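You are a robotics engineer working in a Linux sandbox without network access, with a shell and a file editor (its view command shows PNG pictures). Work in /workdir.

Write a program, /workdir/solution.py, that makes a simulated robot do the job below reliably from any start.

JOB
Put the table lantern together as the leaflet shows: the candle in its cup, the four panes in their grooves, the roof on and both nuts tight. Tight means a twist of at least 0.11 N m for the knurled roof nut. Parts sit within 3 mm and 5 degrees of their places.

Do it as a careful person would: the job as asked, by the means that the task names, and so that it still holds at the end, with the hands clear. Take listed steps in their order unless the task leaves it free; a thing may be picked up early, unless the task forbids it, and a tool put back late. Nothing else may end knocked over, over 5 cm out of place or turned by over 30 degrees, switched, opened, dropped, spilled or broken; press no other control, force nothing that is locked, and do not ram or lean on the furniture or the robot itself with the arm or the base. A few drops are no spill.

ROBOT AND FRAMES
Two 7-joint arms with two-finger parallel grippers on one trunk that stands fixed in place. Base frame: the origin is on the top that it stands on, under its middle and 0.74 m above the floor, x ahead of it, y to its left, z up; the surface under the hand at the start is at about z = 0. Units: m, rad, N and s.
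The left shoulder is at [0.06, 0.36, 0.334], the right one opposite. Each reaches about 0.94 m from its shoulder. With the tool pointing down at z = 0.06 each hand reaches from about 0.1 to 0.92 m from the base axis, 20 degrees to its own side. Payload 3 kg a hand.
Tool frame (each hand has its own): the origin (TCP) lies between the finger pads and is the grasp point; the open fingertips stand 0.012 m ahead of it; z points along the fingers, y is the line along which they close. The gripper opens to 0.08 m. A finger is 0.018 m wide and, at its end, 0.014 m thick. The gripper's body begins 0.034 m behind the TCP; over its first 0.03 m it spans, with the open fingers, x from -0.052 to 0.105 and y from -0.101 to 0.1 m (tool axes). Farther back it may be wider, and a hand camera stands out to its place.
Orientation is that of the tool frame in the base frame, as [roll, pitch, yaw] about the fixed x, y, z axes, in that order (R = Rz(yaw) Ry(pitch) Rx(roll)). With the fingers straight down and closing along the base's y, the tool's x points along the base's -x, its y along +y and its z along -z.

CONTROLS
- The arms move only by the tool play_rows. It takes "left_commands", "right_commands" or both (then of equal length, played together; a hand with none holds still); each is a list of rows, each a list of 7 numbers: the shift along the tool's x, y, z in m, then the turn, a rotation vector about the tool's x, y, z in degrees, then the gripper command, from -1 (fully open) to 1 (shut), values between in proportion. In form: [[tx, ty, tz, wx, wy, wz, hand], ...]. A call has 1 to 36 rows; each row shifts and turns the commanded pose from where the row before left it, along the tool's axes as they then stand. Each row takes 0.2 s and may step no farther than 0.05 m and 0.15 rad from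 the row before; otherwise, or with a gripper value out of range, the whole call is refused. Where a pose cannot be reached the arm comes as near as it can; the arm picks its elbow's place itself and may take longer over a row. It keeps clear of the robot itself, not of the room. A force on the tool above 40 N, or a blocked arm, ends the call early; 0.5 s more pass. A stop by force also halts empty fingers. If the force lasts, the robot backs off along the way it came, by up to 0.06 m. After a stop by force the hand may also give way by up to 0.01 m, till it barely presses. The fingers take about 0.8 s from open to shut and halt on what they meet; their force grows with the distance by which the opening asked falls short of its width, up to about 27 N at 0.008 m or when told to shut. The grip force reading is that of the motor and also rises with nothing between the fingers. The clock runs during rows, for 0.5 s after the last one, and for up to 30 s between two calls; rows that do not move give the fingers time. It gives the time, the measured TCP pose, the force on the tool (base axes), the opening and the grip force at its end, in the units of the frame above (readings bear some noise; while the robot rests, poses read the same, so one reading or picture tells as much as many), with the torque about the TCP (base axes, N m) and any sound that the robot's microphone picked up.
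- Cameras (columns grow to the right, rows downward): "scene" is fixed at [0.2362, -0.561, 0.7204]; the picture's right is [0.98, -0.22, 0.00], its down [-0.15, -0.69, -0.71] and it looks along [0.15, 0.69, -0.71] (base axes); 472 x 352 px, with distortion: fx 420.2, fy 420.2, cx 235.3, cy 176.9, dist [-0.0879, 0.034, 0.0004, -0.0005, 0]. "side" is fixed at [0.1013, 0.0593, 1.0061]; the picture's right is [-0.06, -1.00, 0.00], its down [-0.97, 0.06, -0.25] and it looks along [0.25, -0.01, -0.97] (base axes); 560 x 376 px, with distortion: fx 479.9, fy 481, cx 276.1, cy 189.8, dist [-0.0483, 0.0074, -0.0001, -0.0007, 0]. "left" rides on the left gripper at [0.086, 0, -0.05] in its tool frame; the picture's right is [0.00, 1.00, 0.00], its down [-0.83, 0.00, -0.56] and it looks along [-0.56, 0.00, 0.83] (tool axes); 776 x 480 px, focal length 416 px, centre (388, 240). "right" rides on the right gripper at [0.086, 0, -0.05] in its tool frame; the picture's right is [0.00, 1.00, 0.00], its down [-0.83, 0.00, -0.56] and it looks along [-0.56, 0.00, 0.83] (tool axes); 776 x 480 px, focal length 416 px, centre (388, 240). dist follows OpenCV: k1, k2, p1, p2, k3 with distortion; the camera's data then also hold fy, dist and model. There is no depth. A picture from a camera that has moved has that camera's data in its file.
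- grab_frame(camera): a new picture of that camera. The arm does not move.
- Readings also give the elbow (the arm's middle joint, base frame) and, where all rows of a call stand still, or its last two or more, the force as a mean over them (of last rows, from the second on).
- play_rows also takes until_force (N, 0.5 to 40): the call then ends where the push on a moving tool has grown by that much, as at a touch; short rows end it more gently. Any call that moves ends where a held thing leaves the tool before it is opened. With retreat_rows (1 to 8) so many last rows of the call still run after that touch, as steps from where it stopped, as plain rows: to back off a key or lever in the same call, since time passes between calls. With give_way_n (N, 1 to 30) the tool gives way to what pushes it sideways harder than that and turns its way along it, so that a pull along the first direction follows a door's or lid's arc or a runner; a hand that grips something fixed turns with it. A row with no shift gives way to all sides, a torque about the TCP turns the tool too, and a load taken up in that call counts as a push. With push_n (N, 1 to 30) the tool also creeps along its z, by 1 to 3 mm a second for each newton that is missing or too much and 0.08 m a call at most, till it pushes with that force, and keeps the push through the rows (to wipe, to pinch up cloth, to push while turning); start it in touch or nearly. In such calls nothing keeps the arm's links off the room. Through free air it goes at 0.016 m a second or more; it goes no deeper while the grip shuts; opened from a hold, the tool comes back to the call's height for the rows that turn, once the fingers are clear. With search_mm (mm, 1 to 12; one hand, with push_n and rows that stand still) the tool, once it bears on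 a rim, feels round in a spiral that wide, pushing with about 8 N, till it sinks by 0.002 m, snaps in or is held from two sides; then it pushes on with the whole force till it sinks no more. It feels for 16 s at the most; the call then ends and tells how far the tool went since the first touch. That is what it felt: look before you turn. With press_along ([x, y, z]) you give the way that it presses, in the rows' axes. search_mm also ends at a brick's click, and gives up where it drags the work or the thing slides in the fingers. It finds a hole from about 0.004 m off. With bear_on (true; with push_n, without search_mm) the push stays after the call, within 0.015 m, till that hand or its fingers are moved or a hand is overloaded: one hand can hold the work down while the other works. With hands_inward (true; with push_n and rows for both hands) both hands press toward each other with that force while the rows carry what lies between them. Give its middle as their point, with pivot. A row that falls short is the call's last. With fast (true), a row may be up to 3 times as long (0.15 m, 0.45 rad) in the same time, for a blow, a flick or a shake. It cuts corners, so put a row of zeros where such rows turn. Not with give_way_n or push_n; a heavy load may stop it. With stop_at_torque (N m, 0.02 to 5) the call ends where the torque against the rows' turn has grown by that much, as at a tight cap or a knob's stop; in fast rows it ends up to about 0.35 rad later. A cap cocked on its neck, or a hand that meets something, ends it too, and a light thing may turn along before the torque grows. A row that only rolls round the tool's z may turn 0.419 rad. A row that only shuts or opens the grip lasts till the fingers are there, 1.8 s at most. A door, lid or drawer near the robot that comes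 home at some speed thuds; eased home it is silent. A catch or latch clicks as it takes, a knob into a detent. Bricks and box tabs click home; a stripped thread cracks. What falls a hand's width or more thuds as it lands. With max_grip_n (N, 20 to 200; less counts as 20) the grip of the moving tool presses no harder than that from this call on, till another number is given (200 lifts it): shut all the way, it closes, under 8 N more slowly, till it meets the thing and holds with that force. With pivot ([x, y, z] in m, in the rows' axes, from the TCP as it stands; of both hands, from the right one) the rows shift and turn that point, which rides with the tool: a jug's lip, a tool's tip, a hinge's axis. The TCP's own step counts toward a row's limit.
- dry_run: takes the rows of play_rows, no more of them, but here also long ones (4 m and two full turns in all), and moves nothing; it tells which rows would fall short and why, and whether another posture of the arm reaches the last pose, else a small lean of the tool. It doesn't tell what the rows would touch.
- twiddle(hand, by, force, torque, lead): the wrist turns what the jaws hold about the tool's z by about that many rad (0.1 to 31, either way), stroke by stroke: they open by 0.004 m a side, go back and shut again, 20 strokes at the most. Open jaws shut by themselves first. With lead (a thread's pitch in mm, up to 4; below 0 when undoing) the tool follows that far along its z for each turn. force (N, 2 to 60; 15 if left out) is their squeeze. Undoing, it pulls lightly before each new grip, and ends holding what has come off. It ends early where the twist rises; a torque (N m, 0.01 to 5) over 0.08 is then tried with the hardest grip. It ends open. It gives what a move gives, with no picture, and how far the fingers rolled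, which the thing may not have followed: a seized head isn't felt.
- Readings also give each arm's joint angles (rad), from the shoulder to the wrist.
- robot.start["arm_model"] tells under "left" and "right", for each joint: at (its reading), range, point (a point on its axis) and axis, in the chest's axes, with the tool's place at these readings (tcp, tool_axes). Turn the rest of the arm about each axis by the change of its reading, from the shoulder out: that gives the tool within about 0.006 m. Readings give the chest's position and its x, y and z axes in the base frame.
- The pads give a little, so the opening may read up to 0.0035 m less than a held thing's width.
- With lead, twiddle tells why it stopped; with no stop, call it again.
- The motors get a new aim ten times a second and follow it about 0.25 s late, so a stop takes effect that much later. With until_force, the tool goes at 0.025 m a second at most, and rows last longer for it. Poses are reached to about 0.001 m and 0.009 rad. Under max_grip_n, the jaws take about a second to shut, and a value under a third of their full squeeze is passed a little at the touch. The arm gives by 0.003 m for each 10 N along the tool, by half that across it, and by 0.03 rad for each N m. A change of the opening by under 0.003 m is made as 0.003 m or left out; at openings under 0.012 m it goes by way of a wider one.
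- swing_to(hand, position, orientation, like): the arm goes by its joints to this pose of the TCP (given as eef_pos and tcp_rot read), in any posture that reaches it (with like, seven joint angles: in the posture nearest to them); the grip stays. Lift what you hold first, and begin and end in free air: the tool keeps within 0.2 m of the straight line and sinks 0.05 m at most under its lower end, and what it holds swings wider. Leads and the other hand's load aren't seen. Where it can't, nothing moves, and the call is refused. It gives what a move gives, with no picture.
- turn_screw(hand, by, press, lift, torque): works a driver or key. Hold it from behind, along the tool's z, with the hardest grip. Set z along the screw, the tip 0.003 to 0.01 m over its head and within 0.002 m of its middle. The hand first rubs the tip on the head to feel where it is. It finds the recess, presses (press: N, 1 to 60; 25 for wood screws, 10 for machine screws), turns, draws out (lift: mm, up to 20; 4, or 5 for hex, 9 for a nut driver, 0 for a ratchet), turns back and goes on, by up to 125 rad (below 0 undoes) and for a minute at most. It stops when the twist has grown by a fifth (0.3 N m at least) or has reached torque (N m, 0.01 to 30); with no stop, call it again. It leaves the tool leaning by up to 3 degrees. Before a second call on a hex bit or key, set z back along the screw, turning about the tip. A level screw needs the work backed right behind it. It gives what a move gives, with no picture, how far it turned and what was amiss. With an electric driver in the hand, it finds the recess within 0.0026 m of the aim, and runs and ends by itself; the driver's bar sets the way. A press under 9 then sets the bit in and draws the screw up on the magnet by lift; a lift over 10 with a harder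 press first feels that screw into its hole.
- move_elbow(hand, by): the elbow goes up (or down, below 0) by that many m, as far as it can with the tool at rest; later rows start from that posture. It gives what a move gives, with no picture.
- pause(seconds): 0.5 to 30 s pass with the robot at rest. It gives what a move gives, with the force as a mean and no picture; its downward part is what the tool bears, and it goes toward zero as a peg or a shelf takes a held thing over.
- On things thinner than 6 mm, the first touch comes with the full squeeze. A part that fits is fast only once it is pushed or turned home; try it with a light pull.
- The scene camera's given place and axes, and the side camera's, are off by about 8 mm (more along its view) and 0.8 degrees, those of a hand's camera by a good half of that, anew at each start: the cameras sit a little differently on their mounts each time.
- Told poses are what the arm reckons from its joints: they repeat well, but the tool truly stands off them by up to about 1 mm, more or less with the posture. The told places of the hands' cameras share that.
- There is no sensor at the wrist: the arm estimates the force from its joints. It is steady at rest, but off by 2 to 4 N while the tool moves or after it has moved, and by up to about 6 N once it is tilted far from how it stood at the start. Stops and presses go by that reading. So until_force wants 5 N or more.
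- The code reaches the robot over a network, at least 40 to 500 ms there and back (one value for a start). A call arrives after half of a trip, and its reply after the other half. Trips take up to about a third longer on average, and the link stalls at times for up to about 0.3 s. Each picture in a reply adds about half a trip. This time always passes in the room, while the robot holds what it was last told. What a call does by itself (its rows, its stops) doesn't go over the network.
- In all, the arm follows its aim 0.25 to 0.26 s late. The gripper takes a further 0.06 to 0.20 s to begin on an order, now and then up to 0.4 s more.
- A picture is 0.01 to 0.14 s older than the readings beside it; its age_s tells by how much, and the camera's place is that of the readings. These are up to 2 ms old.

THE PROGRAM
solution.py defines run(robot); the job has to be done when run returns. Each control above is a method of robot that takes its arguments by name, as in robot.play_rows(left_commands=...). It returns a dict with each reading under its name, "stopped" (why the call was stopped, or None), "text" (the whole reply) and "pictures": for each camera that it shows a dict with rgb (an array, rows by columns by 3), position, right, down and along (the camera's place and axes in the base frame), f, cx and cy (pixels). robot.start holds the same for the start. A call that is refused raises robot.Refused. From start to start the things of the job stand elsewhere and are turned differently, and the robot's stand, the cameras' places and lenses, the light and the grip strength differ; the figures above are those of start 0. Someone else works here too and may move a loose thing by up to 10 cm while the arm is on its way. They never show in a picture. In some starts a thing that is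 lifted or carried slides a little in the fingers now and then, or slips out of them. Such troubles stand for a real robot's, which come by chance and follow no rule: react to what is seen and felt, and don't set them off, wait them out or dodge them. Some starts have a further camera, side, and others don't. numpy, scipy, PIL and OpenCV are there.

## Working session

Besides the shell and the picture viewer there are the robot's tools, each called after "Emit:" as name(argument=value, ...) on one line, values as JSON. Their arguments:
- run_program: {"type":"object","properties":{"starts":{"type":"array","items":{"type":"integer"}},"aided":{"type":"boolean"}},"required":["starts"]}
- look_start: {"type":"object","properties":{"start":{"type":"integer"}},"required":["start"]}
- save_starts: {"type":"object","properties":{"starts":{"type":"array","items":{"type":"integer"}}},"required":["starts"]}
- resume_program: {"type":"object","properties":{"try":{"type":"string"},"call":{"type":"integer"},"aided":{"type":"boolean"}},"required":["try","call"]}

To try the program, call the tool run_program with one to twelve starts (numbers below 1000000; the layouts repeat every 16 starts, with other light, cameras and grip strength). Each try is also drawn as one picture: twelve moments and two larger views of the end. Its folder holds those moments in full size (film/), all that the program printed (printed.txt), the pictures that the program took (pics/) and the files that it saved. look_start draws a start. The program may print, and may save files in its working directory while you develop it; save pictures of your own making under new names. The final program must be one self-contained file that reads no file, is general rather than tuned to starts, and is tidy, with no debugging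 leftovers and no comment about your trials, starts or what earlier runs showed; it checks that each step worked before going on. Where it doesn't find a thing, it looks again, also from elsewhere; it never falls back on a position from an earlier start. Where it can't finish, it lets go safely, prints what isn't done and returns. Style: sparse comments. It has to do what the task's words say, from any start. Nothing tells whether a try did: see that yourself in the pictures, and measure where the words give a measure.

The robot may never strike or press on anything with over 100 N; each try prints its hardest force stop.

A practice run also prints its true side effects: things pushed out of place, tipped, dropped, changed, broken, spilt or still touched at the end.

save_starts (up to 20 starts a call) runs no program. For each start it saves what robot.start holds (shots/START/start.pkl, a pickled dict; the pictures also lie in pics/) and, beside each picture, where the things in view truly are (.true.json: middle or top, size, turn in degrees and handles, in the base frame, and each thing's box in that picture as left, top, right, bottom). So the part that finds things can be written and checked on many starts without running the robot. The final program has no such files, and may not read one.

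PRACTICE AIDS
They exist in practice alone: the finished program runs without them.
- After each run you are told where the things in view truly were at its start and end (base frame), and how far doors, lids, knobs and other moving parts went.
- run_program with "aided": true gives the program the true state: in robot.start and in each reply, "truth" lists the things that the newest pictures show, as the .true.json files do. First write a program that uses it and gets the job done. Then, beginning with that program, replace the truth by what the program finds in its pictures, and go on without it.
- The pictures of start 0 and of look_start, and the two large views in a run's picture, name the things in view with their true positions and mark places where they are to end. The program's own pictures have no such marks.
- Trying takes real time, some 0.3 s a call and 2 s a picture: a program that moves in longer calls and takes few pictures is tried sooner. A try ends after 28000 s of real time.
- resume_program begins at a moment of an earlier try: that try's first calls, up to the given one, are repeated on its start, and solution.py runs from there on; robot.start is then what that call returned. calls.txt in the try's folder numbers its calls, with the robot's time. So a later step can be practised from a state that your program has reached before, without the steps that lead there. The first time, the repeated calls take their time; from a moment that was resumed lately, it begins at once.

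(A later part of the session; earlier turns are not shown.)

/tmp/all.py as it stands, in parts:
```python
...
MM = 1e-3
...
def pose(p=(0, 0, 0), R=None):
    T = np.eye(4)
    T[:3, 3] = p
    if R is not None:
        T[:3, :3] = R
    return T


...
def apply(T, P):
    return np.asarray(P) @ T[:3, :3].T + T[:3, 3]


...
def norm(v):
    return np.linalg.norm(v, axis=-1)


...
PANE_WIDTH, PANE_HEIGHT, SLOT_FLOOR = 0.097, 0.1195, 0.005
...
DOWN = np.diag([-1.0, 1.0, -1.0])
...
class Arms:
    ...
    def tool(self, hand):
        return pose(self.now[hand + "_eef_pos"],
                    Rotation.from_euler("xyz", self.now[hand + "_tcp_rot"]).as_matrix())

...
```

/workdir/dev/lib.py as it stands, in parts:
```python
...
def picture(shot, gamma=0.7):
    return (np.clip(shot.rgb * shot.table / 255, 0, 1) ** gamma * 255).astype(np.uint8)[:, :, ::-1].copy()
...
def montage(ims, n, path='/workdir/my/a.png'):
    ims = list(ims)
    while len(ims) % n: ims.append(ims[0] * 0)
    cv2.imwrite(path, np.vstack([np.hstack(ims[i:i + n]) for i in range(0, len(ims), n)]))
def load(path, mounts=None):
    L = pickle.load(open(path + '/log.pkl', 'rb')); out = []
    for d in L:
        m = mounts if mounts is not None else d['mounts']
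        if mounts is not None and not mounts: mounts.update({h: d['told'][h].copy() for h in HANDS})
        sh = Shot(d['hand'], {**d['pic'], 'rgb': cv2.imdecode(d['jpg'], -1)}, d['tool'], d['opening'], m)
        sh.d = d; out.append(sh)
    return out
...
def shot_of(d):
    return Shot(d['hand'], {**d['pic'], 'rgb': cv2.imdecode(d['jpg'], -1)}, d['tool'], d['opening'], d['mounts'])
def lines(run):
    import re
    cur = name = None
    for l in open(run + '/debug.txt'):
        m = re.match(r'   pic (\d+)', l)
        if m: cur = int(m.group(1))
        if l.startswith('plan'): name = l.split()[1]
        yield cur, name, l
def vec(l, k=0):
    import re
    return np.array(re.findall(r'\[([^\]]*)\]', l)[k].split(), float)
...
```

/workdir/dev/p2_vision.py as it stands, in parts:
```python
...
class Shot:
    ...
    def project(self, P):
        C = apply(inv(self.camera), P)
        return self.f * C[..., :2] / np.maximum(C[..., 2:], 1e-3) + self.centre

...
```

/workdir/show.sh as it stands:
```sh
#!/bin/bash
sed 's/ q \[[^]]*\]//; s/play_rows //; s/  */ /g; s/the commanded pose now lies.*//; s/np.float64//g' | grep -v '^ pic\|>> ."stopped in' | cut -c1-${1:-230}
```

Emit:
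run_program(starts=[64,65,66,67,68,69,70,71,72,73,74,75], aided=true)

```text
start 64: the program ran to its end; ended at 895 s after 541 calls; force stops 0; side effects: none; picture: runs/040_start64/film.png
truly, at the start (base frame, m): candle cup middle [0.334, 0.145, 0.013], turned -138.0 degrees; lantern candle middle [0.454, 0.104, 0.039], turned 139.0 degrees; amber pane middle [0.341, -0.192, 0.065], turned -88.0 degrees; amber pane middle [0.38, -0.19, 0.065], turned -88.0 degrees; amber pane middle [0.42, -0.188, 0.065], turned -88.0 degrees; amber pane middle [0.464, -0.186, 0.065], turned -88.0 degrees; lantern roof middle [0.329, 0.342, 0.029], turned -148.0 degrees; knurled roof nut middle [0.212, 0.108, 0.007], turned -120.0 degrees; knurled roof nut middle [0.351, 0.067, 0.007], turned 14.0 degrees; pane rack middle [0.402, -0.189, 0.013], turned -88.0 degrees; leaflet middle [0.631, 0.049, 0.133], turned -84.0 degrees; lantern frame middle [0.345, -0.032, 0.076], turned -85.0 degrees; ashtray middle [0.687, 0.502, 0.018], turned -85.0 degrees
truly, at the end (base frame, m): candle cup middle [0.345, -0.032, 0.031], turned 76.0 degrees; lantern candle middle [0.345, -0.032, 0.061], turned 42.0 degrees; amber pane middle [0.35, -0.084, 0.078], turned 5.0 degrees; amber pane middle [0.34, 0.019, 0.078], turned 5.0 degrees; amber pane middle [0.396, -0.027, 0.078], turned -85.0 degrees; amber pane middle [0.292, -0.037, 0.078], turned -85.0 degrees; lantern roof middle [0.344, -0.033, 0.167], turned -85.0 degrees; knurled roof nut middle [0.286, 0.017, 0.148], turned 51.0 degrees; knurled roof nut middle [0.403, -0.081, 0.148], turned -139.0 degrees
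The lantern is assembled.

start 65: the program ran to its end; ended at 980 s after 547 calls; force stops 0; side effects: none; picture: runs/040_start65/film.png
truly, at the start (base frame, m): candle cup middle [0.298, 0.099, 0.013], turned 33.0 degrees; lantern candle middle [0.09, -0.139, 0.039], turned 46.0 degrees; amber pane middle [0.242, -0.338, 0.065], turned -104.0 degrees; amber pane middle [0.281, -0.348, 0.065], turned -104.0 degrees; amber pane middle [0.32, -0.358, 0.065], turned -104.0 degrees; amber pane middle [0.362, -0.369, 0.065], turned -104.0 degrees; lantern roof middle [0.118, 0.176, 0.029], turned 113.0 degrees; knurled roof nut middle [0.41, 0.243, 0.007], turned -173.0 degrees; knurled roof nut middle [0.226, -0.229, 0.007], turned -59.0 degrees; leaflet middle [0.648, -0.131, 0.133], turned -69.0 degrees; pane rack middle [0.302, -0.353, 0.013], turned -104.0 degrees; lantern frame middle [0.335, -0.163, 0.076], turned -86.0 degrees
truly, at the end (base frame, m): candle cup middle [0.336, -0.163, 0.031], turned 166.0 degrees; lantern candle middle [0.336, -0.164, 0.061], turned 60.0 degrees; amber pane middle [0.387, -0.159, 0.078], turned -86.0 degrees; amber pane middle [0.339, -0.215, 0.078], turned -176.0 degrees; amber pane middle [0.284, -0.167, 0.078], turned -86.0 degrees; amber pane middle [0.332, -0.111, 0.078], turned -176.0 degrees; lantern roof middle [0.336, -0.163, 0.167], turned 94.0 degrees; knurled roof nut middle [0.393, -0.213, 0.148], turned 29.0 degrees; knurled roof nut middle [0.278, -0.113, 0.148], turned -103.0 degrees
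the roof rests otherwise than expected
The lantern is assembled.

start 66: the program ran to its end; ended at 898 s after 539 calls; force stops 0; side effects: none; picture: runs/040_start66/film.png
truly, at the start (base frame, m): candle cup middle [0.388, -0.184, 0.013], turned 62.0 degrees; lantern candle middle [0.215, 0.141, 0.039], turned 120.0 degrees; amber pane middle [0.203, -0.315, 0.065], turned -105.0 degrees; amber pane middle [0.242, -0.326, 0.065], turned -105.0 degrees; amber pane middle [0.281, -0.337, 0.065], turned -105.0 degrees; amber pane middle [0.323, -0.348, 0.065], turned -105.0 degrees; lantern roof middle [0.392, 0.211, 0.029], turned -129.0 degrees; knurled roof nut middle [0.14, 0.009, 0.007], turned -73.0 degrees; knurled roof nut middle [0.088, -0.016, 0.007], turned -19.0 degrees; leaflet middle [0.633, -0.094, 0.133], turned -88.0 degrees; lantern frame middle [0.308, -0.074, 0.076], turned -85.0 degrees; pane rack middle [0.263, -0.332, 0.013], turned -105.0 degrees
truly, at the end (base frame, m): candle cup middle [0.308, -0.074, 0.031], turned -78.0 degrees; lantern candle middle [0.308, -0.074, 0.061], turned -45.0 degrees; amber pane middle [0.256, -0.079, 0.078], turned -85.0 degrees; amber pane middle [0.36, -0.07, 0.078], turned -85.0 degrees; amber pane middle [0.304, -0.022, 0.078], turned -175.0 degrees; amber pane middle [0.312, -0.125, 0.078], turned 5.0 degrees; lantern roof middle [0.307, -0.075, 0.167], turned 95.0 degrees; knurled roof nut middle [0.25, -0.024, 0.148], turned 51.0 degrees; knurled roof nut middle [0.366, -0.123, 0.148], turned -28.0 degrees
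The lantern is assembled.

start 67: the program ran to its end; ended at 917 s after 548 calls; force stops 0; side effects: none; picture: runs/040_start67/film.png
truly, at the start (base frame, m): candle cup middle [0.126, -0.213, 0.013], turned -58.0 degrees; lantern candle middle [0.486, -0.224, 0.039], turned 113.0 degrees; amber pane middle [0.314, -0.348, 0.065], turned -104.0 degrees; amber pane middle [0.353, -0.358, 0.065], turned -104.0 degrees; amber pane middle [0.392, -0.367, 0.065], turned -104.0 degrees; amber pane middle [0.434, -0.377, 0.065], turned -104.0 degrees; lantern roof middle [0.333, 0.009, 0.029], turned 24.0 degrees; knurled roof nut middle [0.22, 0.086, 0.007], turned -132.0 degrees; knurled roof nut middle [0.382, 0.206, 0.007], turned -171.0 degrees; pane rack middle [0.374, -0.363, 0.013], turned -104.0 degrees; leaflet middle [0.664, -0.195, 0.133], turned -99.0 degrees; lantern frame middle [0.306, -0.175, 0.076], turned -96.0 degrees; reserved sign middle [0.643, -0.712, 0.025], turned -96.0 degrees
truly, at the end (base frame, m): candle cup middle [0.305, -0.175, 0.031], turned 72.0 degrees; lantern candle middle [0.306, -0.175, 0.061], turned 167.0 degrees; amber pane middle [0.301, -0.227, 0.078], turned -6.0 degrees; amber pane middle [0.254, -0.17, 0.078], turned -96.0 degrees; amber pane middle [0.31, -0.123, 0.078], turned -6.0 degrees; amber pane middle [0.357, -0.18, 0.078], turned -96.0 degrees; lantern roof middle [0.306, -0.176, 0.167], turned 84.0 degrees; knurled roof nut middle [0.354, -0.234, 0.148], turned -122.0 degrees; knurled roof nut middle [0.257, -0.116, 0.148], turned -73.0 degrees
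The lantern is assembled.

start 68: the program ran to its end; ended at 1105 s after 577 calls; force stops 0; side effects: none; picture: runs/040_start68/film.png
truly, at the start (base frame, m): candle cup middle [0.207, -0.309, 0.013], turned 100.0 degrees; lantern candle middle [0.181, -0.023, 0.039], turned 131.0 degrees; amber pane middle [0.358, -0.367, 0.065], turned -88.0 degrees; amber pane middle [0.398, -0.365, 0.065], turned -88.0 degrees; amber pane middle [0.438, -0.364, 0.065], turned -88.0 degrees; amber pane middle [0.481, -0.362, 0.065], turned -88.0 degrees; lantern roof middle [0.451, -0.025, 0.029], turned -59.0 degrees; knurled roof nut middle [0.261, -0.069, 0.007], turned 10.0 degrees; knurled roof nut middle [0.34, 0.092, 0.007], turned 79.0 degrees; pane rack middle [0.419, -0.365, 0.013], turned -88.0 degrees; leaflet middle [0.69, -0.189, 0.133], turned -98.0 degrees; lantern frame middle [0.325, -0.188, 0.076], turned -95.0 degrees; reserved sign middle [0.67, -0.72, 0.025], turned -95.0 degrees
truly, at the end (base frame, m): candle cup middle [0.325, -0.189, 0.031], turned -15.0 degrees; lantern candle middle [0.325, -0.189, 0.061], turned 81.0 degrees; amber pane middle [0.274, -0.184, 0.078], turned 85.0 degrees; amber pane middle [0.321, -0.24, 0.078], turned -5.0 degrees; amber pane middle [0.329, -0.137, 0.078], turned -5.0 degrees; amber pane middle [0.377, -0.193, 0.078], turned 85.0 degrees; lantern roof middle [0.325, -0.189, 0.167], turned -95.0 degrees; knurled roof nut middle [0.276, -0.13, 0.148], turned -20.0 degrees; knurled roof nut middle [0.374, -0.247, 0.148], turned -138.0 degrees
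the roof rests otherwise than expected
The lantern is assembled.

start 69: the program ran to its end; ended at 853 s after 542 calls; force stops 0; side effects: none; picture: runs/040_start69/film.png
truly, at the start (base frame, m): candle cup middle [0.138, 0.074, 0.013], turned 56.0 degrees; lantern candle middle [0.495, 0.037, 0.039], turned -14.0 degrees; amber pane middle [0.145, -0.146, 0.065], turned -101.0 degrees; amber pane middle [0.184, -0.154, 0.065], turned -101.0 degrees; amber pane middle [0.223, -0.161, 0.065], turned -101.0 degrees; amber pane middle [0.266, -0.169, 0.065], turned -101.0 degrees; lantern roof middle [0.464, 0.203, 0.029], turned 2.0 degrees; knurled roof nut middle [0.154, 0.133, 0.007], turned -108.0 degrees; knurled roof nut middle [0.247, 0.32, 0.007], turned 19.0 degrees; leaflet middle [0.697, 0.07, 0.133], turned -90.0 degrees; lantern frame middle [0.331, 0.055, 0.076], turned -90.0 degrees
truly, at the end (base frame, m): candle cup middle [0.33, 0.054, 0.031], turned -94.0 degrees; lantern candle middle [0.33, 0.054, 0.061], turned -124.0 degrees; amber pane middle [0.33, 0.003, 0.078], turned -1.0 degrees; amber pane middle [0.331, 0.107, 0.078], turned 179.0 degrees; amber pane middle [0.382, 0.054, 0.078], turned -91.0 degrees; amber pane middle [0.278, 0.055, 0.078], turned -91.0 degrees; lantern roof middle [0.33, 0.054, 0.167], turned 89.0 degrees; knurled roof nut middle [0.384, 0.001, 0.148], turned 131.0 degrees; knurled roof nut middle [0.277, 0.11, 0.148], turned 151.0 degrees
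The lantern is assembled.

start 70: the program ran to its end; ended at 916 s after 562 calls; force stops 0; side effects: none; picture: runs/040_start70/film.png
truly, at the start (base frame, m): candle cup middle [0.189, -0.193, 0.013], turned 85.0 degrees; lantern candle middle [0.23, 0.161, 0.039], turned 171.0 degrees; amber pane middle [0.416, -0.368, 0.065], turned -58.0 degrees; amber pane middle [0.45, -0.348, 0.065], turned -58.0 degrees; amber pane middle [0.484, -0.327, 0.065], turned -58.0 degrees; amber pane middle [0.521, -0.304, 0.065], turned -58.0 degrees; lantern roof middle [0.431, 0.028, 0.029], turned 117.0 degrees; knurled roof nut middle [0.289, 0.204, 0.007], turned -83.0 degrees; knurled roof nut middle [0.394, 0.232, 0.007], turned 175.0 degrees; leaflet middle [0.667, -0.075, 0.133], turned -80.0 degrees; pane rack middle [0.469, -0.336, 0.013], turned -58.0 degrees; lantern frame middle [0.337, -0.165, 0.076], turned -83.0 degrees
truly, at the end (base frame, m): candle cup middle [0.337, -0.166, 0.031], turned 1.0 degrees; lantern candle middle [0.337, -0.166, 0.061], turned 18.0 degrees; amber pane middle [0.286, -0.172, 0.078], turned 97.0 degrees; amber pane middle [0.331, -0.113, 0.078], turned -173.0 degrees; amber pane middle [0.389, -0.159, 0.078], turned -83.0 degrees; amber pane middle [0.343, -0.218, 0.078], turned -173.0 degrees; lantern roof middle [0.337, -0.166, 0.167], turned -83.0 degrees; knurled roof nut middle [0.397, -0.213, 0.148], turned 140.0 degrees; knurled roof nut middle [0.277, -0.118, 0.148], turned -67.0 degrees
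the roof rests otherwise than expected
the roof isn't under the hand
the roof rests otherwise than expected
The lantern is assembled.

start 71: the program ran to its end; ended at 1158 s after 608 calls; force stops 0; side effects: none; picture: runs/040_start71/film.png
truly, at the start (base frame, m): candle cup middle [0.109, -0.003, 0.013], turned -60.0 degrees; lantern candle middle [0.096, 0.2, 0.039], turned 174.0 degrees; amber pane middle [0.309, -0.211, 0.065], turned -83.0 degrees; amber pane middle [0.349, -0.206, 0.065], turned -83.0 degrees; amber pane middle [0.388, -0.2, 0.065], turned -83.0 degrees; amber pane middle [0.432, -0.195, 0.065], turned -83.0 degrees; lantern roof middle [0.322, 0.176, 0.029], turned -72.0 degrees; knurled roof nut middle [0.396, -0.03, 0.007], turned -31.0 degrees; knurled roof nut middle [0.164, 0.169, 0.007], turned -152.0 degrees; leaflet middle [0.617, -0.051, 0.133], turned -81.0 degrees; ashtray middle [0.628, 0.471, 0.018], turned -84.0 degrees; pane rack middle [0.37, -0.203, 0.013], turned -83.0 degrees; reserved sign middle [0.726, -0.524, 0.025], turned -84.0 degrees
truly, at the end (base frame, m): candle cup middle [0.289, -0.064, 0.031], turned 36.0 degrees; lantern candle middle [0.288, -0.064, 0.061], turned 85.0 degrees; amber pane middle [0.283, -0.012, 0.078], turned -174.0 degrees; amber pane middle [0.34, -0.059, 0.078], turned 96.0 degrees; amber pane middle [0.295, -0.116, 0.078], turned 6.0 degrees; amber pane middle [0.237, -0.07, 0.078], turned -84.0 degrees; lantern roof middle [0.289, -0.065, 0.167], turned 96.0 degrees; knurled roof nut middle [0.348, -0.112, 0.148], turned -96.0 degrees; knurled roof nut middle [0.23, -0.016, 0.148], turned 86.0 degrees
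the roof rests otherwise than expected
The lantern is assembled.

start 72: the program ran to its end; ended at 910 s after 583 calls; force stops 0; side effects: none; picture: runs/040_start72/film.png
truly, at the start (base frame, m): candle cup middle [0.393, 0.065, 0.013], turned 112.0 degrees; lantern candle middle [0.383, 0.187, 0.039], turned 58.0 degrees; amber pane middle [0.205, -0.307, 0.065], turned -106.0 degrees; amber pane middle [0.243, -0.318, 0.065], turned -106.0 degrees; amber pane middle [0.282, -0.329, 0.065], turned -106.0 degrees; amber pane middle [0.324, -0.341, 0.065], turned -106.0 degrees; lantern roof middle [0.259, 0.128, 0.029], turned -83.0 degrees; knurled roof nut middle [0.099, 0.107, 0.007], turned -94.0 degrees; knurled roof nut middle [0.238, 0.319, 0.007], turned -159.0 degrees; leaflet middle [0.656, -0.01, 0.133], turned -98.0 degrees; lantern frame middle [0.336, -0.098, 0.076], turned -85.0 degrees; pane rack middle [0.264, -0.324, 0.013], turned -106.0 degrees; reserved sign middle [0.769, -0.561, 0.025], turned -85.0 degrees
truly, at the end (base frame, m): candle cup middle [0.336, -0.098, 0.031], turned 173.0 degrees; lantern candle middle [0.335, -0.098, 0.061], turned -6.0 degrees; amber pane middle [0.34, -0.149, 0.078], turned 5.0 degrees; amber pane middle [0.332, -0.046, 0.078], turned -175.0 degrees; amber pane middle [0.387, -0.093, 0.078], turned -85.0 degrees; amber pane middle [0.284, -0.102, 0.078], turned -85.0 degrees; lantern roof middle [0.336, -0.097, 0.167], turned 95.0 degrees; knurled roof nut middle [0.394, -0.147, 0.148], turned 92.0 degrees; knurled roof nut middle [0.278, -0.048, 0.148], turned -19.0 degrees
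the roof rests otherwise than expected
the roof isn't under the hand
the roof rests otherwise than expected
The lantern is assembled.

start 73: the program ran to its end; ended at 517 s after 410 calls; force stops 1, the hardest at 46 N; side effects: glazed pane0 is still touched; picture: runs/040_start73/film.png
truly, at the start (base frame, m): candle cup middle [0.488, 0.061, 0.013], turned 53.0 degrees; lantern candle middle [0.216, -0.005, 0.039], turned 106.0 degrees; amber pane middle [0.217, -0.204, 0.065], turned -119.0 degrees; amber pane middle [0.252, -0.223, 0.065], turned -119.0 degrees; amber pane middle [0.287, -0.242, 0.065], turned -119.0 degrees; amber pane middle [0.325, -0.264, 0.065], turned -119.0 degrees; lantern roof middle [0.388, 0.283, 0.029], turned -1.0 degrees; knurled roof nut middle [0.193, 0.133, 0.007], turned -38.0 degrees; knurled roof nut middle [0.237, 0.336, 0.007], turned -27.0 degrees; leaflet middle [0.663, 0.133, 0.133], turned -78.0 degrees; ashtray middle [0.669, 0.554, 0.018], turned -83.0 degrees; pane rack middle [0.271, -0.234, 0.013], turned -119.0 degrees; lantern frame middle [0.341, 0.012, 0.076], turned -83.0 degrees
truly, at the end (base frame, m): candle cup middle [0.341, 0.012, 0.031], turned -145.0 degrees; lantern candle middle [0.342, 0.011, 0.061], turned -167.0 degrees; amber pane middle [0.214, -0.207, 0.254], turned -119.0 degrees; amber pane middle [0.393, 0.018, 0.078], turned -83.0 degrees; amber pane middle [0.348, -0.04, 0.078], turned 7.0 degrees; amber pane middle [0.29, 0.006, 0.078], turned -83.0 degrees; lantern roof middle [0.388, 0.283, 0.029], turned -1.0 degrees; knurled roof nut middle [0.193, 0.133, 0.007], turned -38.0 degrees; knurled roof nut middle [0.237, 0.336, 0.007], turned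 -27.0 degrees; pane rack middle [0.267, -0.235, 0.013], turned -119.0 degrees; lantern frame middle [0.341, 0.012, 0.076], turned -83.0 degrees
the left arm stopped: fell short
the left arm stopped: fell short
the left arm stopped: fell short
the left arm stopped: fell short
the left arm stopped: fell short
the left arm stopped: fell short
the left arm stopped: fell short
the left arm stopped: fell short
the pane doesn't go into its seat
the left arm stopped: fell short
the left arm stopped: fell short
the left arm stopped: fell short
the left arm stopped: fell short
the left arm stopped: fell short
the left arm stopped: fell short
Giving up: the left arm stopped: fell short.
the left arm stopped: fell short
the left arm stopped: fell short
the left arm stopped: fell short
the left arm stopped: stopped in row 8 (left hand): the force on the tool passed its limit at 46 N (the readings are from after the stop); the commanded pose is now the measured one
Not done: pane (1 of 4), roof (1 of 1), nut (2 of 2).

start 74: the program ran to its end; ended at 866 s after 547 calls; force stops 0; side effects: none; picture: runs/040_start74/film.png
truly, at the start (base frame, m): candle cup middle [0.109, 0.015, 0.013], turned -33.0 degrees; lantern candle middle [0.144, -0.227, 0.039], turned 35.0 degrees; amber pane middle [0.235, -0.297, 0.065], turned -109.0 degrees; amber pane middle [0.273, -0.31, 0.065], turned -109.0 degrees; amber pane middle [0.31, -0.323, 0.065], turned -109.0 degrees; amber pane middle [0.351, -0.337, 0.065], turned -109.0 degrees; lantern roof middle [0.273, 0.13, 0.029], turned -88.0 degrees; knurled roof nut middle [0.366, -0.035, 0.007], turned -56.0 degrees; knurled roof nut middle [0.17, -0.062, 0.007], turned -162.0 degrees; leaflet middle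 [0.562, -0.054, 0.133], turned -103.0 degrees; pane rack middle [0.293, -0.317, 0.013], turned -109.0 degrees; lantern frame middle [0.264, -0.128, 0.076], turned -88.0 degrees; reserved sign middle [0.672, -0.613, 0.025], turned -88.0 degrees
truly, at the end (base frame, m): candle cup middle [0.264, -0.128, 0.031], turned 18.0 degrees; lantern candle middle [0.265, -0.128, 0.061], turned -54.0 degrees; amber pane middle [0.262, -0.076, 0.078], turned 2.0 degrees; amber pane middle [0.316, -0.126, 0.078], turned -88.0 degrees; amber pane middle [0.266, -0.18, 0.078], turned 2.0 degrees; amber pane middle [0.212, -0.129, 0.078], turned -88.0 degrees; lantern roof middle [0.264, -0.128, 0.167], turned -88.0 degrees; knurled roof nut middle [0.208, -0.075, 0.148], turned -27.0 degrees; knurled roof nut middle [0.32, -0.179, 0.148], turned 21.0 degrees
the roof rests otherwise than expected
The lantern is assembled.

start 75: the program ran to its end; ended at 989 s after 578 calls; force stops 0; side effects: none; picture: runs/040_start75/film.png
truly, at the start (base frame, m): candle cup middle [0.454, -0.128, 0.013], turned -65.0 degrees; lantern candle middle [0.382, 0.01, 0.039], turned -87.0 degrees; amber pane middle [0.359, -0.377, 0.065], turned -34.0 degrees; amber pane middle [0.381, -0.343, 0.065], turned -34.0 degrees; amber pane middle [0.404, -0.31, 0.065], turned -34.0 degrees; amber pane middle [0.428, -0.274, 0.065], turned -34.0 degrees; lantern roof middle [0.211, 0.228, 0.029], turned -168.0 degrees; knurled roof nut middle [-0.006, 0.078, 0.007], turned -55.0 degrees; knurled roof nut middle [0.162, 0.055, 0.007], turned -36.0 degrees; leaflet middle [0.589, 0.055, 0.133], turned -55.0 degrees; pane rack middle [0.393, -0.325, 0.013], turned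 -34.0 degrees; lantern frame middle [0.298, -0.105, 0.076], turned -50.0 degrees
truly, at the end (base frame, m): candle cup middle [0.298, -0.105, 0.031], turned 26.0 degrees; lantern candle middle [0.298, -0.106, 0.061], turned 78.0 degrees; amber pane middle [0.259, -0.139, 0.078], turned 130.0 degrees; amber pane middle [0.265, -0.066, 0.078], turned -140.0 degrees; amber pane middle [0.338, -0.072, 0.078], turned -49.0 degrees; lantern roof middle [0.298, -0.104, 0.167], turned 131.0 degrees; knurled roof nut middle [0.222, -0.099, 0.148], turned -15.0 degrees; knurled roof nut middle [0.374, -0.111, 0.148], turned 83.0 degrees
the pane has slipped out
the right arm stopped: stopped in row 4 (right hand): the held thing left the tool; the commanded pose is now the measured one
the nut rests otherwise than expected
the left arm stopped: fell short
the left arm stopped: fell short
The lantern is assembled.
```

```bash
cd /workdir && python3 dev/sum.py runs/040_start73 runs/040_start75 | cut -c1-900; grep -n "plan pane" runs/040_start73/debug.txt; awk '/plan pane/{n++} n>=4' runs/040_start73/debug.txt | ./show.sh 200 | head -60
```

```text
== runs/040_start73
 cal 0.92 cal 0.93 lea rac roo can cup nut nut
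cup r 1.78 f25 L0: n(-0.9,-0.5;0.98) nf(-0.8,0.4;0.59) sh(0.2,0.6,-0.1) v0.67
candle r 0.48 f10 L0: n(0.5,0.1;0.75) nf(-0.0,-0.0;0.89) sh(0.3,0.8,-1.3) v0.98
pane l 1.35 f-119 L0: n(-0.4,0.0;0.93) nf(-0.6,0.2;0.98) sh(1.7,-0.6,-0.5) v0.78
pane l 0.55 f-119 L0: n(-0.1,-0.2;0.95) nf(-0.3,0.1;1.0) sh(0.1,-0.8,-0.2) v1.0
pane l 0.55 f-119 L0: n(-0.2,-0.1;0.97) nf(0.1,-0.1;0.85) sh(0.5,-1.2,-0.5) v0.77
pane l 0.6 f-119 L0: n(-0.2,-0.1;0.96) SLID[-4.53 0. 0.34] [0. 2.39 -0.] SLID[-2.48 0. 2.62] [0. 1.34 -0.] nf(0.4,-0.0;0.87) SLID[5.3 -0. 7.] [-0. -2.88 0.] <SETBACK the left arm stopped: fell short> SLID[1.68 -0. -0.05] [-0. -0.94 0.] nf(0.2,-0.3;0.9) SLID[6.06 -0. 3.79] [-0. -3.42 0.] <SETBACK the left arm stopped: fell short> <SETBACK the left arm stopped: fell short> <SETBACK the left arm stopped: fell short> <SETBACK the left arm stopped: fell short> SLID[5.81 -0. 4.14] [-0. -3.42 0.] <SETBACK the left arm stopped: fell short> <SETBACK the left arm stopped: fell short> SLID[-7.36 0. -5.63] [0. 4.49 -0.] <SETBACK the left arm stopped: fell short> SLID[-3.64 0. -2.41] [0. 2.12 -0.] sh(1.3,0.3,38.6) sh(0.9,0.3,38.9) sh(-0.8,-0.1,39.1) sh(0.2,-0.1,39.0) sh(-0.5,-0.4,39.0) sh(0.5,0.6,39.0) sh(-0.0,-0.2,39.6) sh(-0.3,0.5,39.5) sh(-0.1,-0.4,38.8) sh(0.6,-0.2,39.4) sh(0.2,1.1,39.2) sh(-0.1,
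== runs/040_start75
 cal 0.93 cal 0.98 lea rac roo can cup nut nut
cup r 2.15 f-50 L0: n(-0.3,-0.2;0.98) nf(0.7,-0.2;0.8) sh(0.7,0.3,-0.2) v0.72
candle r 4.63 f55 L10: n(0.2,-0.8;0.68) nf(0.6,-0.1;0.86) sh(0.2,0.6,-0.7) v1.0
pane r 0.82 f-34 L0: n(0.5,-0.5;0.97) nf(-0.1,0.1;0.96) sh(-0.1,-0.0,-0.2) v0.96
pane r 1.45 f-34 L0: n(0.7,-0.6;0.81) <SETBACK the pane has slipped out>
pane r 1.45 f-34 L0: n(0.4,-0.7;0.8) nf(0.1,0.0;0.97) sh(-0.0,-0.3,0.0) v0.99
pane l 2.29 f-34 L0: n(0.2,-0.3;0.97) nf(0.2,0.3;0.95) sh(0.6,0.2,-0.2) v0.87
pane l 3.06 f146 L-12: n(-0.0,0.8;1.0) nf(-0.0,0.3;0.95) sh(0.4,-0.4,0.2) v0.92
roof r 1.26 f102 L0: n(0.1,0.3;0.63) SLID[0.34 -1.08 1.14] [0.19 -0.02 0.59] nf(-0.3,-0.3;0.72) sh(0.3,0.5,0.4) v0.99
nut r 1.8 f45 L0: n(0.7,-0.4;0.96) <SETBACK the right arm stopped: stopped in row 4 (right hand): the held thing left the tool; the commanded pose is now the measured one>
nut r 1.78 f45 L0: tr-nut0.0 <SETBACK the nut rests otherwise than expected>
nut r 1.77 f55 L0: n(1.5,0.0;0.95) nf(-0.8,-0.5;1.0) sh(0.9,0.3,0.8) v0.84 n(-1.1,-1.4;0.87) tw25(0.23,0.6)
nut l 7.34 f-80 L10: n(0.3,0.1;0.9) <SETBACK the left arm stopped: fell short> <SETBACK the left arm stopped: fell short> nf(1.2,-0.3;0.88) sh(-0.5,0.2,0.8) v0.94 n(1.3,-0.5;0.74) tw26(0.21,0.6)
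134:plan pane 1.35 left [ 288.81 -242.8   112.5 ] -119 0
174:plan pane 0.55 left [ 254.14 -223.99  112.5 ] -119 0
212:plan pane 0.55 left [ 323.32 -262.82  112.5 ] -119 0
249:plan pane 0.6 left [ 219.2  -204.63  112.5 ] -119 0
plan pane 0.6 left [ 219.2 -204.63 112.5 ] -119 0
 [167 293.2] swing_to right p [ 363.7 -259.9 1074.7] r [ 31.71 -72.59 25.72] F [ 0.8 0.2 -1.6] M [0.11, -0.05, 0.21] open 0.0479 0.1 
 [168 295.2] swing_to left p [ 219.6 -205. 319.4] r [ 12.62 7.55 -118.56] F [1. 2.2 2.6] M [-0.3, 0.13, 0.16] open 0.015 0.0 
track rack [ 271. -233.64 0. ] 60.84 moved [-0.61 0.18 0. ] 1.0
 [170 296.6] left p [ 219.9 -204.7 319.6] r [ 12.37 7.42 -118.46] F [1. 2.2 2.6] M [-0.31, 0.15, 0.11] open 0.024 0.0 
 [172 298.3] left p [ 219. -204. 233.] r [ -0.1 -0.09 -119.09] F [2.3 0.1 2.5] M [-0.15, 0.21, -0.02] open 0.024 0.1 
 [173 301.8] left {'until_force': 10} p [ 219.2 -204.7 162.3] r [ -0.17 0.02 -118.98] F [1.2 0.8 2.9] M [-0.05, 0.07, 0.05] open 0.024 0.1 
near rack [-0.21 -0.14 0. ] 0.96
 [175 304.8] left {'until_force': 10} p [ 218.7 -204.4 112.6] r [ -0.17 0.02 -119.09] F [1.4 0.6 3.4] M [-0.12, 0.26, 0.07] open 0.024 0.0 
 [176 306.2] left p [ 218.7 -204.5 112.8] r [ -0.17 0.02 -119.09] F [1.5 0.5 3.7] M [-0.13, 0.25, 0.07] open 0.003 31.0 
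held [ -0.99 -0. 107.8 ]
 [178 307.8] left p [ 218.8 -204. 142.7] r [ -0.23 -0.01 -119.09] F [1. 1.1 1.5] M [0.07, 0.19, -0.06] open 0.0022 30.7 
regard pane [-4.53 0. 0.34] [ 0. 2.39 -0. ]
SLID
 [180 310.5] left p [ 219.1 -204.5 320.1] r [ -0.17 0.02 -119.09] F [ 0.7 -0.3 1.2] M [0.09, -0.07, 0.05] open 0.0022 31.1 
seat pane [52. -0. 18.] 90 0.62
 [181 313.2] swing_to left p [336.3 62.8 320.1] r [ 18.3 1.26 -172.06] F [ 0. -0.3 0.3] M [-0.07, 0.05, 0.12] open 0.0022 30.8 
track frame [340.85 11.44 -0. ] 96.83 moved [-0.62 -0.11 -0. ] 0.79
regard pane [-2.48 0. 2.62] [ 0. 1.34 -0. ]
SLID
 [184 316.2] left p [336.2 63. 262. ] r [ -5.88 -0.39 -173.03] F [ 0. 1.8 -0.6] M [-0.25, 0.04, -0.09] open 0.0022 30.8 
near frame [ 0.42 -0.02 -0. ] 0.87
regard pane [ 5.3 -0. 7. ] [-0. -2.88 0. ]
SLID
 [186 317.7] left p [337.7 62.3 259.2] r [ -2.42 -0.28 -173.51] F [-1.1 0.8 9.4] M [-0.36, 0.28, 0.14] open 0.0022 31.2 
SETBACK the left arm stopped: fell short
 [188 319.3] left p [336.1 63.4 315.3] r [ -1.65 0.04 -173.35] F [ 1.4 1.1 -0.3] M [-0.11, 0.0, -0.16] open 0.0022 31.1 
seat pane [52. -0. 18.] 90 1.51
 [189 321.1] swing_to left p [336.9 62.9 319.2] r [ 17.97 1.36 -172.37] F [1.7 0.9 2.5] M [-0.11, 0.41, -0.11] open 0.0022 31.4 
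track frame [340.76 11.66 -0. ] 96.89 moved [-0.5 0.24 -0. ] 0.84
regard pane [ 1.68 -0. -0.05] [-0. -0.94 0. ]
SLID
 [192 323.5] left p [336.7 63.1 257.5] r [ -0.41 -0.34 -173.18] F [ 2.4 -1.1 11.7] M [-0.11, 0.41, 0.07] open 0.0025 30.9 
near frame [ 0.22 -0.32 -0. ] 0.9
regard pane [ 6.06 -0. 3.79] [-0. -3.42 0. ]
SLID
 [194 325.0] left p [338.6 62.3 256.7] r [ 4.36 -0.31 -173.14] F [ 5.4 -0.2 17.8] M [-0.09, 0.5, 0.11] open 0.0025 30.9 
SETBACK the left arm stopped: fell short
 [196 326.5] left p [336.3 62.9 313.7] r [ 5. 0.61 -173.11] F [ 0.5 -0.5 0.6] M [0.07, 0.26, 0.05] open 0.0024 30.5 
seat pane [52. -0. 18.] -90 1.89
 [197 329.4] swing_to left p [ 219.5 -203. 320.1] r [ 12.64 7.26 -118.87] F [0.6 0.9 1.5] M [-0.26, -0.01, 0.09] open 0.0024 31.3 
track rack [ 271.29 -233.17 0. ] 60.68 moved [0.29 0.47 0. ] 0.99
regard pane [-0.35 -0. 0.31] [-0. 0.21 -0. ]
 [200 332.1] left p [ 218.6 -208.7 154. ] r [ 3.28 0.83 -119.37] F [-2. -5.8 33.8] M [0.17, 0.17, -0.07] open 0.0025 31.4 
SETBACK the left arm stopped: fell short
 [202 334.7] left p [ 222.1 -204. 302.4] r [ 3.59 2.07 -119.28] F [1.5 0.7 0.5] M [-0.15, 0.27, 0.27] open 0.0024 31.3 
seat pane [52. -0. 18.] -90 1.95
 [203 335.5] left p [ 222.3 -203.8 320.5] r [ 3.48 1.99 -119.29] F [ 0.8 -0.1 0.2] M [-0.13, 0.24, 0.08] open 0.0024 30.6 
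 [204 338.4] swing_to left p [332.8 63.5 319.9] r [-0.96 11.89 6.74] F [1.6 1.3 0.3] M [-0.12, 0.15, 0.21] open 0.0024 30.9 
track frame [341.5 11.18 -0. ] 96.57 moved [ 0.52 -0.16 -0. ] 0.92
regard pane [ 1.02 -0. 0.25] [-0. -0.6 0. ]
 [207 340.7] left p [333.4 61.5 255.5] r [-0.51 3.3 6.63] F [-2.6 -0.1 12.3] M [0.14, 0.03, 0.15] open 0.0025 31.6 
SETBACK the left arm stopped: fell short
 [209 342.2] left p [334.2 63. 315. ] r [-0.42 3.77 6.63] F [0.6 0.5 1.5] M [0.09, 0.08, -0.03] open 0.0024 31.1 
seat pane [52. -0. 18.] -90 1.94
 [210 343.3] swing_to left p [333.4 62.4 320.1] r [-0.62 12.31 6.59] F [ 0.8 1.3 -0.3] M [-0.09, 0.08, 0.07] open 0.0024 31.3 
track frame [342.05 11.32 -0. ] 96.6 moved [ 0.55 0.14 -0. ] 0.93
regard pane [ 1.03 -0. 0.71] [-0. -0.6 0. ]
 [213 345.5] left p [333.7 62. 254.1] r [-0.59 3.76 6.58] F [-2.8 1.2 12.5] M [-0.06, -0.06, -0.14] open 0.0025 31.0 
SETBACK the left arm stopped: fell short
```

View /workdir/runs/040_start73/film.png

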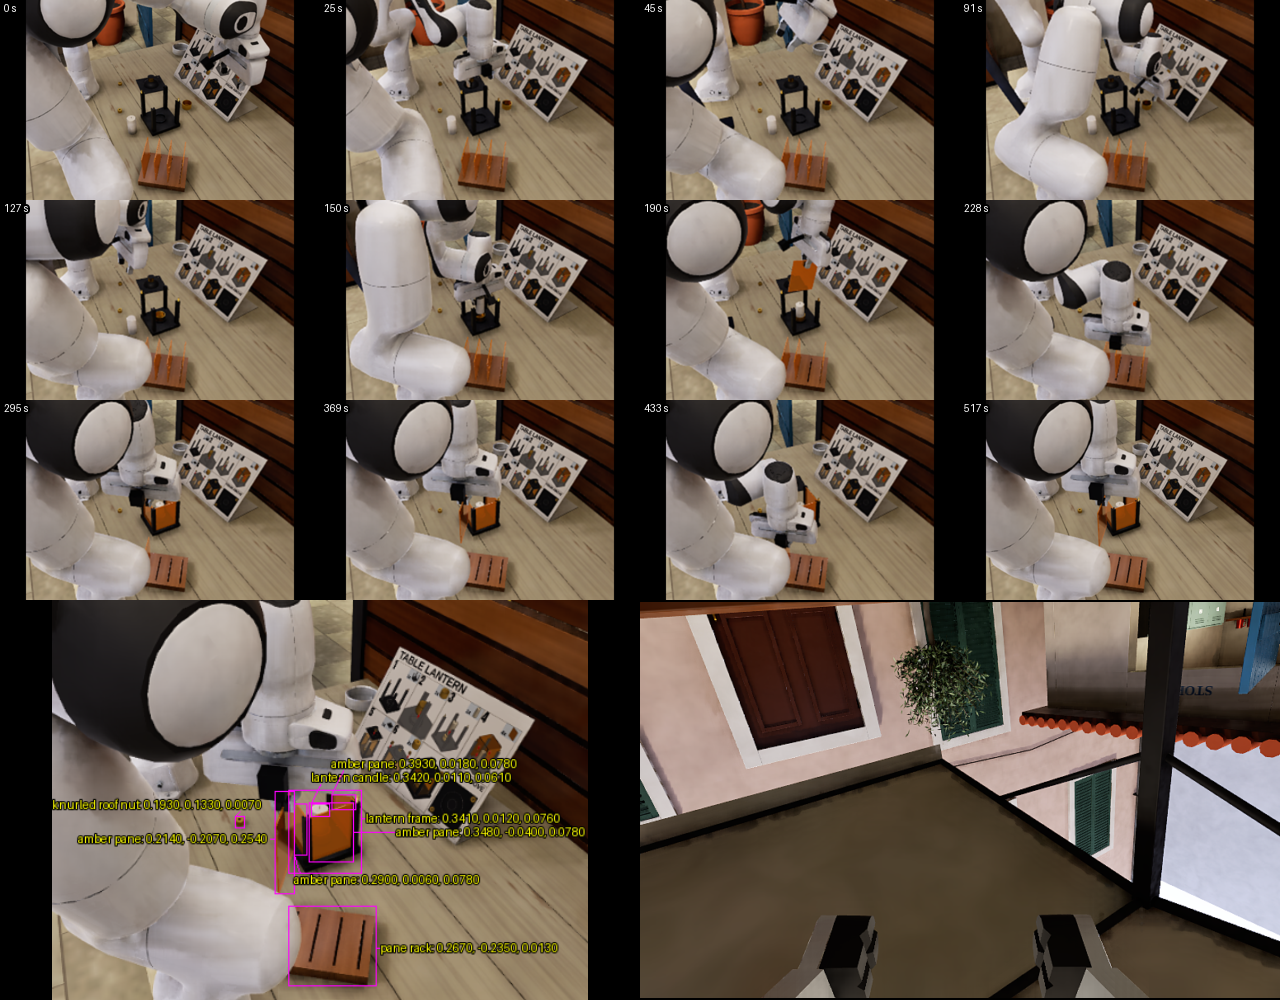

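```bash
cd /workdir/dev && cat > l35.py <<'E'
from lib import *
run='../runs/040_start73'
L=pickle.load(open(run+'/log.pkl','rb'))
ims=[]
for i,d in enumerate(L):
    if 174<=d['call']<=208 or 150<=d['call']<=160:
        P=[t for t in d['truth'] if t['name'].endswith('pane')]
        t=min(P,key=lambda t:norm(t['centre']-apply(d['tool'],(0,0,0.05))))
        print(i,d['call'],d['tag'],apply(inv(d['tool']),t['centre'])*1000,t.get('tilt'),t['size'], d['opening'])
        if d['call'] in (177,179,182,185,151,153) : ims.append(cv2.resize(picture(shot_of(d)),None,fx=0.66,fy=0.66))
montage(ims,3)
E
python3 l35.py
```

```text
40 150 step/pick/lift [-0.43 -0.26 47.25] 0 [0.097, 0.003, 0.119] 0.003
41 152 step/pick/lift [-0.52 -0.2  47.75] 0 [0.097, 0.003, 0.119] 0.003
42 155 insert/sight/watch [-0.47  0.12 47.17] 12 [0.097, 0.003, 0.119] 0.003
43 158 step/place/insert [ 0.3   0.25 47.9 ] 0 [0.097, 0.003, 0.119] 0.003
46 174 step/pick/take_hold [ 0.01 -0.99 96.87] 0 [0.097, 0.003, 0.119] 0.024
47 177 step/pick/lift [-0.65  0.23 47.26] 0 [0.097, 0.003, 0.119] 0.003
48 179 step/pick/lift [ 0.78 -0.3  66.47] 0 [0.097, 0.003, 0.119] 0.0022
49 182 insert/sight/watch [ 0.44 -0.36 66.28] 12 [0.097, 0.003, 0.119] 0.0022
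50 185 step/place/insert [-4.24  1.07 66.32] 8 [0.097, 0.003, 0.119] 0.0022
51 187 run/assemble/retreat [-4.54  0.58 65.7 ] 7 [0.097, 0.003, 0.119] 0.0022
52 190 insert/sight/watch [-4.01  0.49 65.42] 7 [0.097, 0.003, 0.119] 0.0022
53 193 step/place/insert [-8.08  1.36 64.94] 9 [0.097, 0.003, 0.119] 0.0025
54 195 run/assemble/retreat [-12.43  -0.19  64.5 ] 11 [0.097, 0.003, 0.119] 0.0025
55 198 insert/sight/watch [-12.81   0.33  64.86] 2 [0.097, 0.003, 0.119] 0.0024
56 201 run/assemble/retreat [-8.5  -0.97 63.41] 7 [0.097, 0.003, 0.119] 0.0025
57 205 insert/sight/watch [-9.26  0.56 64.1 ] 3 [0.097, 0.003, 0.119] 0.0024
58 208 run/assemble/retreat [-10.53   0.25  62.64] 8 [0.097, 0.003, 0.119] 0.0025
```

View /workdir/my/a.png

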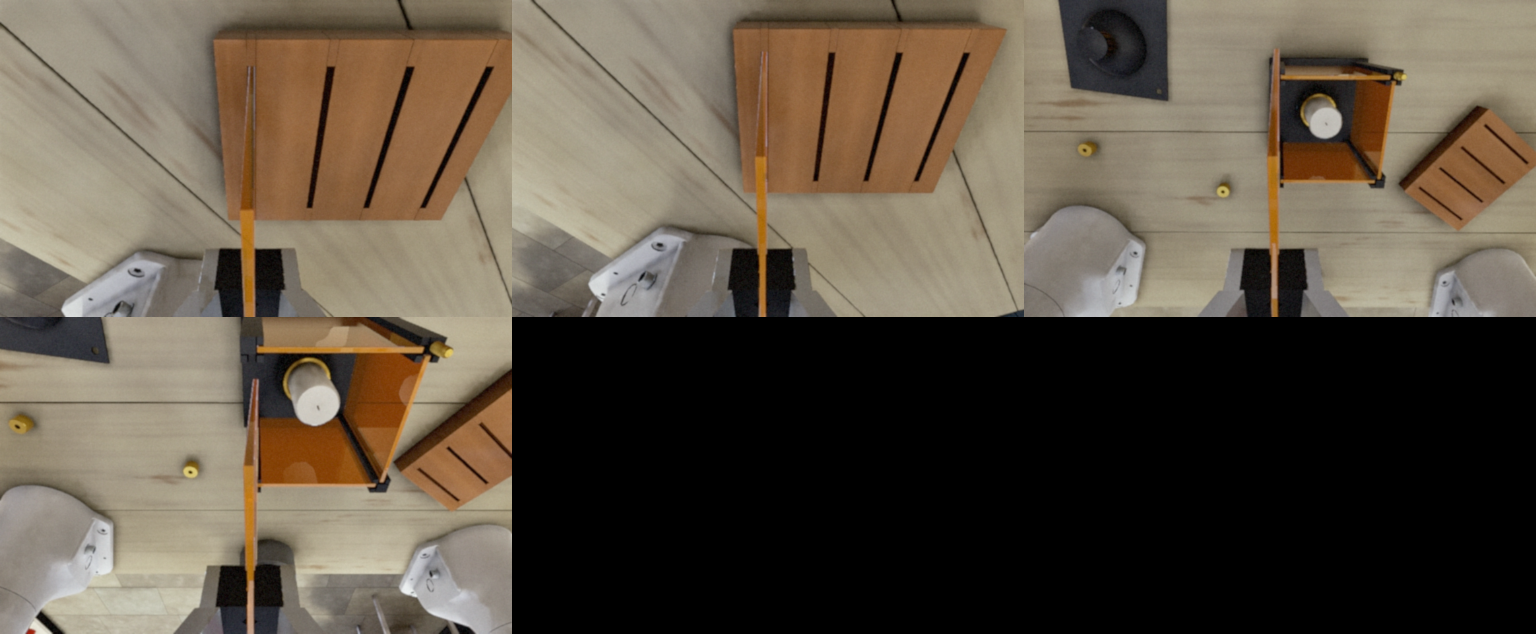

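```bash
cd /workdir/dev && cat > l36.py <<'E'
# collect all pictures with a pane in the hand
from lib import *
out=[]
for run in sorted(glob.glob('../runs/0[34]*_*')):
    try: L=pickle.load(open(run+'/log.pkl','rb'))
    except Exception: continue
    held=None
    for i,name,l in lines(run):
        if name=='pane' and l.startswith('held'): held=vec(l)*MM; first=i
        if l.startswith('regard pane') and L[i]['truth']:
            d=L[i]; P=[t for t in d['truth'] if t['name'].endswith('pane')]
            if not P: continue
            t=min(P,key=lambda t:norm(t['centre']-apply(d['tool'],(0,0,0.05))))
            c=apply(inv(d['tool']),t['centre'])
            if norm(c-(0,0,0.05))<0.04: out.append(dict(d=d,d0=L[first],held=held,c=c,run=run[8:],i=i,first=first))
pickle.dump(out,open('/tmp/panes.pkl','wb'))
print(len(out))
for o in out:
    if o['c'][2]>0.051 and o['d']['tag'].endswith(('lift','watch')) and o['i']-o['first']<3: print(o['run'],o['i'],o['c']*1000,o['d']['opening'],o['d0']['opening'])
E
python3 l36.py
cat > l37.py <<'E'
from lib import *
out=pickle.load(open('/tmp/panes.pkl','rb'))
rng=np.random.default_rng(1)
sel=[o for o in out if o['c'][2]>0.054 and o['i']-o['first']<4][:24]+[out[i] for i in rng.choice(len(out),24)]
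sel=sel[:48]
ims=[]
for o in sel:
    sh=shot_of(o['d']); T=sh.tool@pose(o['held'],DOWN)
    uv=sh.project(apply(T,(-PANE_WIDTH/2,0,PANE_HEIGHT)))
    s=o['c'][2]-(o['held'][2]-PANE_HEIGHT/2)
    uvt=sh.project(apply(T,[(-PANE_WIDTH/2,0,PANE_HEIGHT-s),(-PANE_WIDTH/2,0,-s)]))
    im=picture(sh); 
    for u in uvt: cv2.line(im,(int(u[0])-30,int(u[1])),(int(u[0])-20,int(u[1])),(0,255,0))
    cv2.circle(im,(int(uv[0]),int(uv[1])),1,(255,0,0),-1)
    ims.append(im[40:420,int(uv[0])-32:int(uv[0])+32])
montage(ims,24)
E
python3 l37.py
```

```text
756
030_start2 57 [-14.6    0.19  53.91] 0.0025 0.0025
030_start24 48 [ 1.1   0.21 54.61] 0.0026 0.0026
030_start28 53 [ 1.69 -0.19 55.74] 0.0027 0.0027
031_start17 44 [ 1.2   1.   54.69] 0.0026 0.0026
031_start17 49 [ 1.26  1.44 54.91] 0.0026 0.0026
032_start42 48 [-0.21 -0.41 66.31] 0.002 0.0029
038_start50 27 [-0.08  0.65 67.66] 0.0022 0.0031
038_start50 53 [-15.02  -0.2   54.18] 0.0025 0.0025
038_start55 30 [ 0.45  0.05 66.35] 0.0022 0.003
038_start56 48 [ 0.49 -0.9  54.73] 0.0026 0.0026
038_start57 30 [-0.25 -0.04 62.27] 0.0025 0.003
039_start60 58 [-0.44  0.33 64.95] 0.0024 0.0031
039_start60 70 [-0.43  0.13 54.4 ] 0.0027 0.0027
039_start60 71 [ 0.02  0.11 54.54] 0.0027 0.0027
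040_start65 48 [ 0.54 -0.18 55.99] 0.0026 0.0026
040_start65 49 [ 0.7   0.32 55.6 ] 0.0026 0.0026
040_start66 48 [-15.56  -0.36  55.67] 0.0027 0.0027
040_start66 49 [-15.58  -0.44  55.53] 0.0027 0.0027
040_start72 48 [ 0.06  0.61 55.61] 0.0026 0.0026
040_start72 49 [-1.85 -0.18 58.64] 0.0026 0.0026
040_start73 48 [ 0.78 -0.3  66.47] 0.0022 0.003
040_start73 49 [ 0.44 -0.36 66.28] 0.0022 0.003
```

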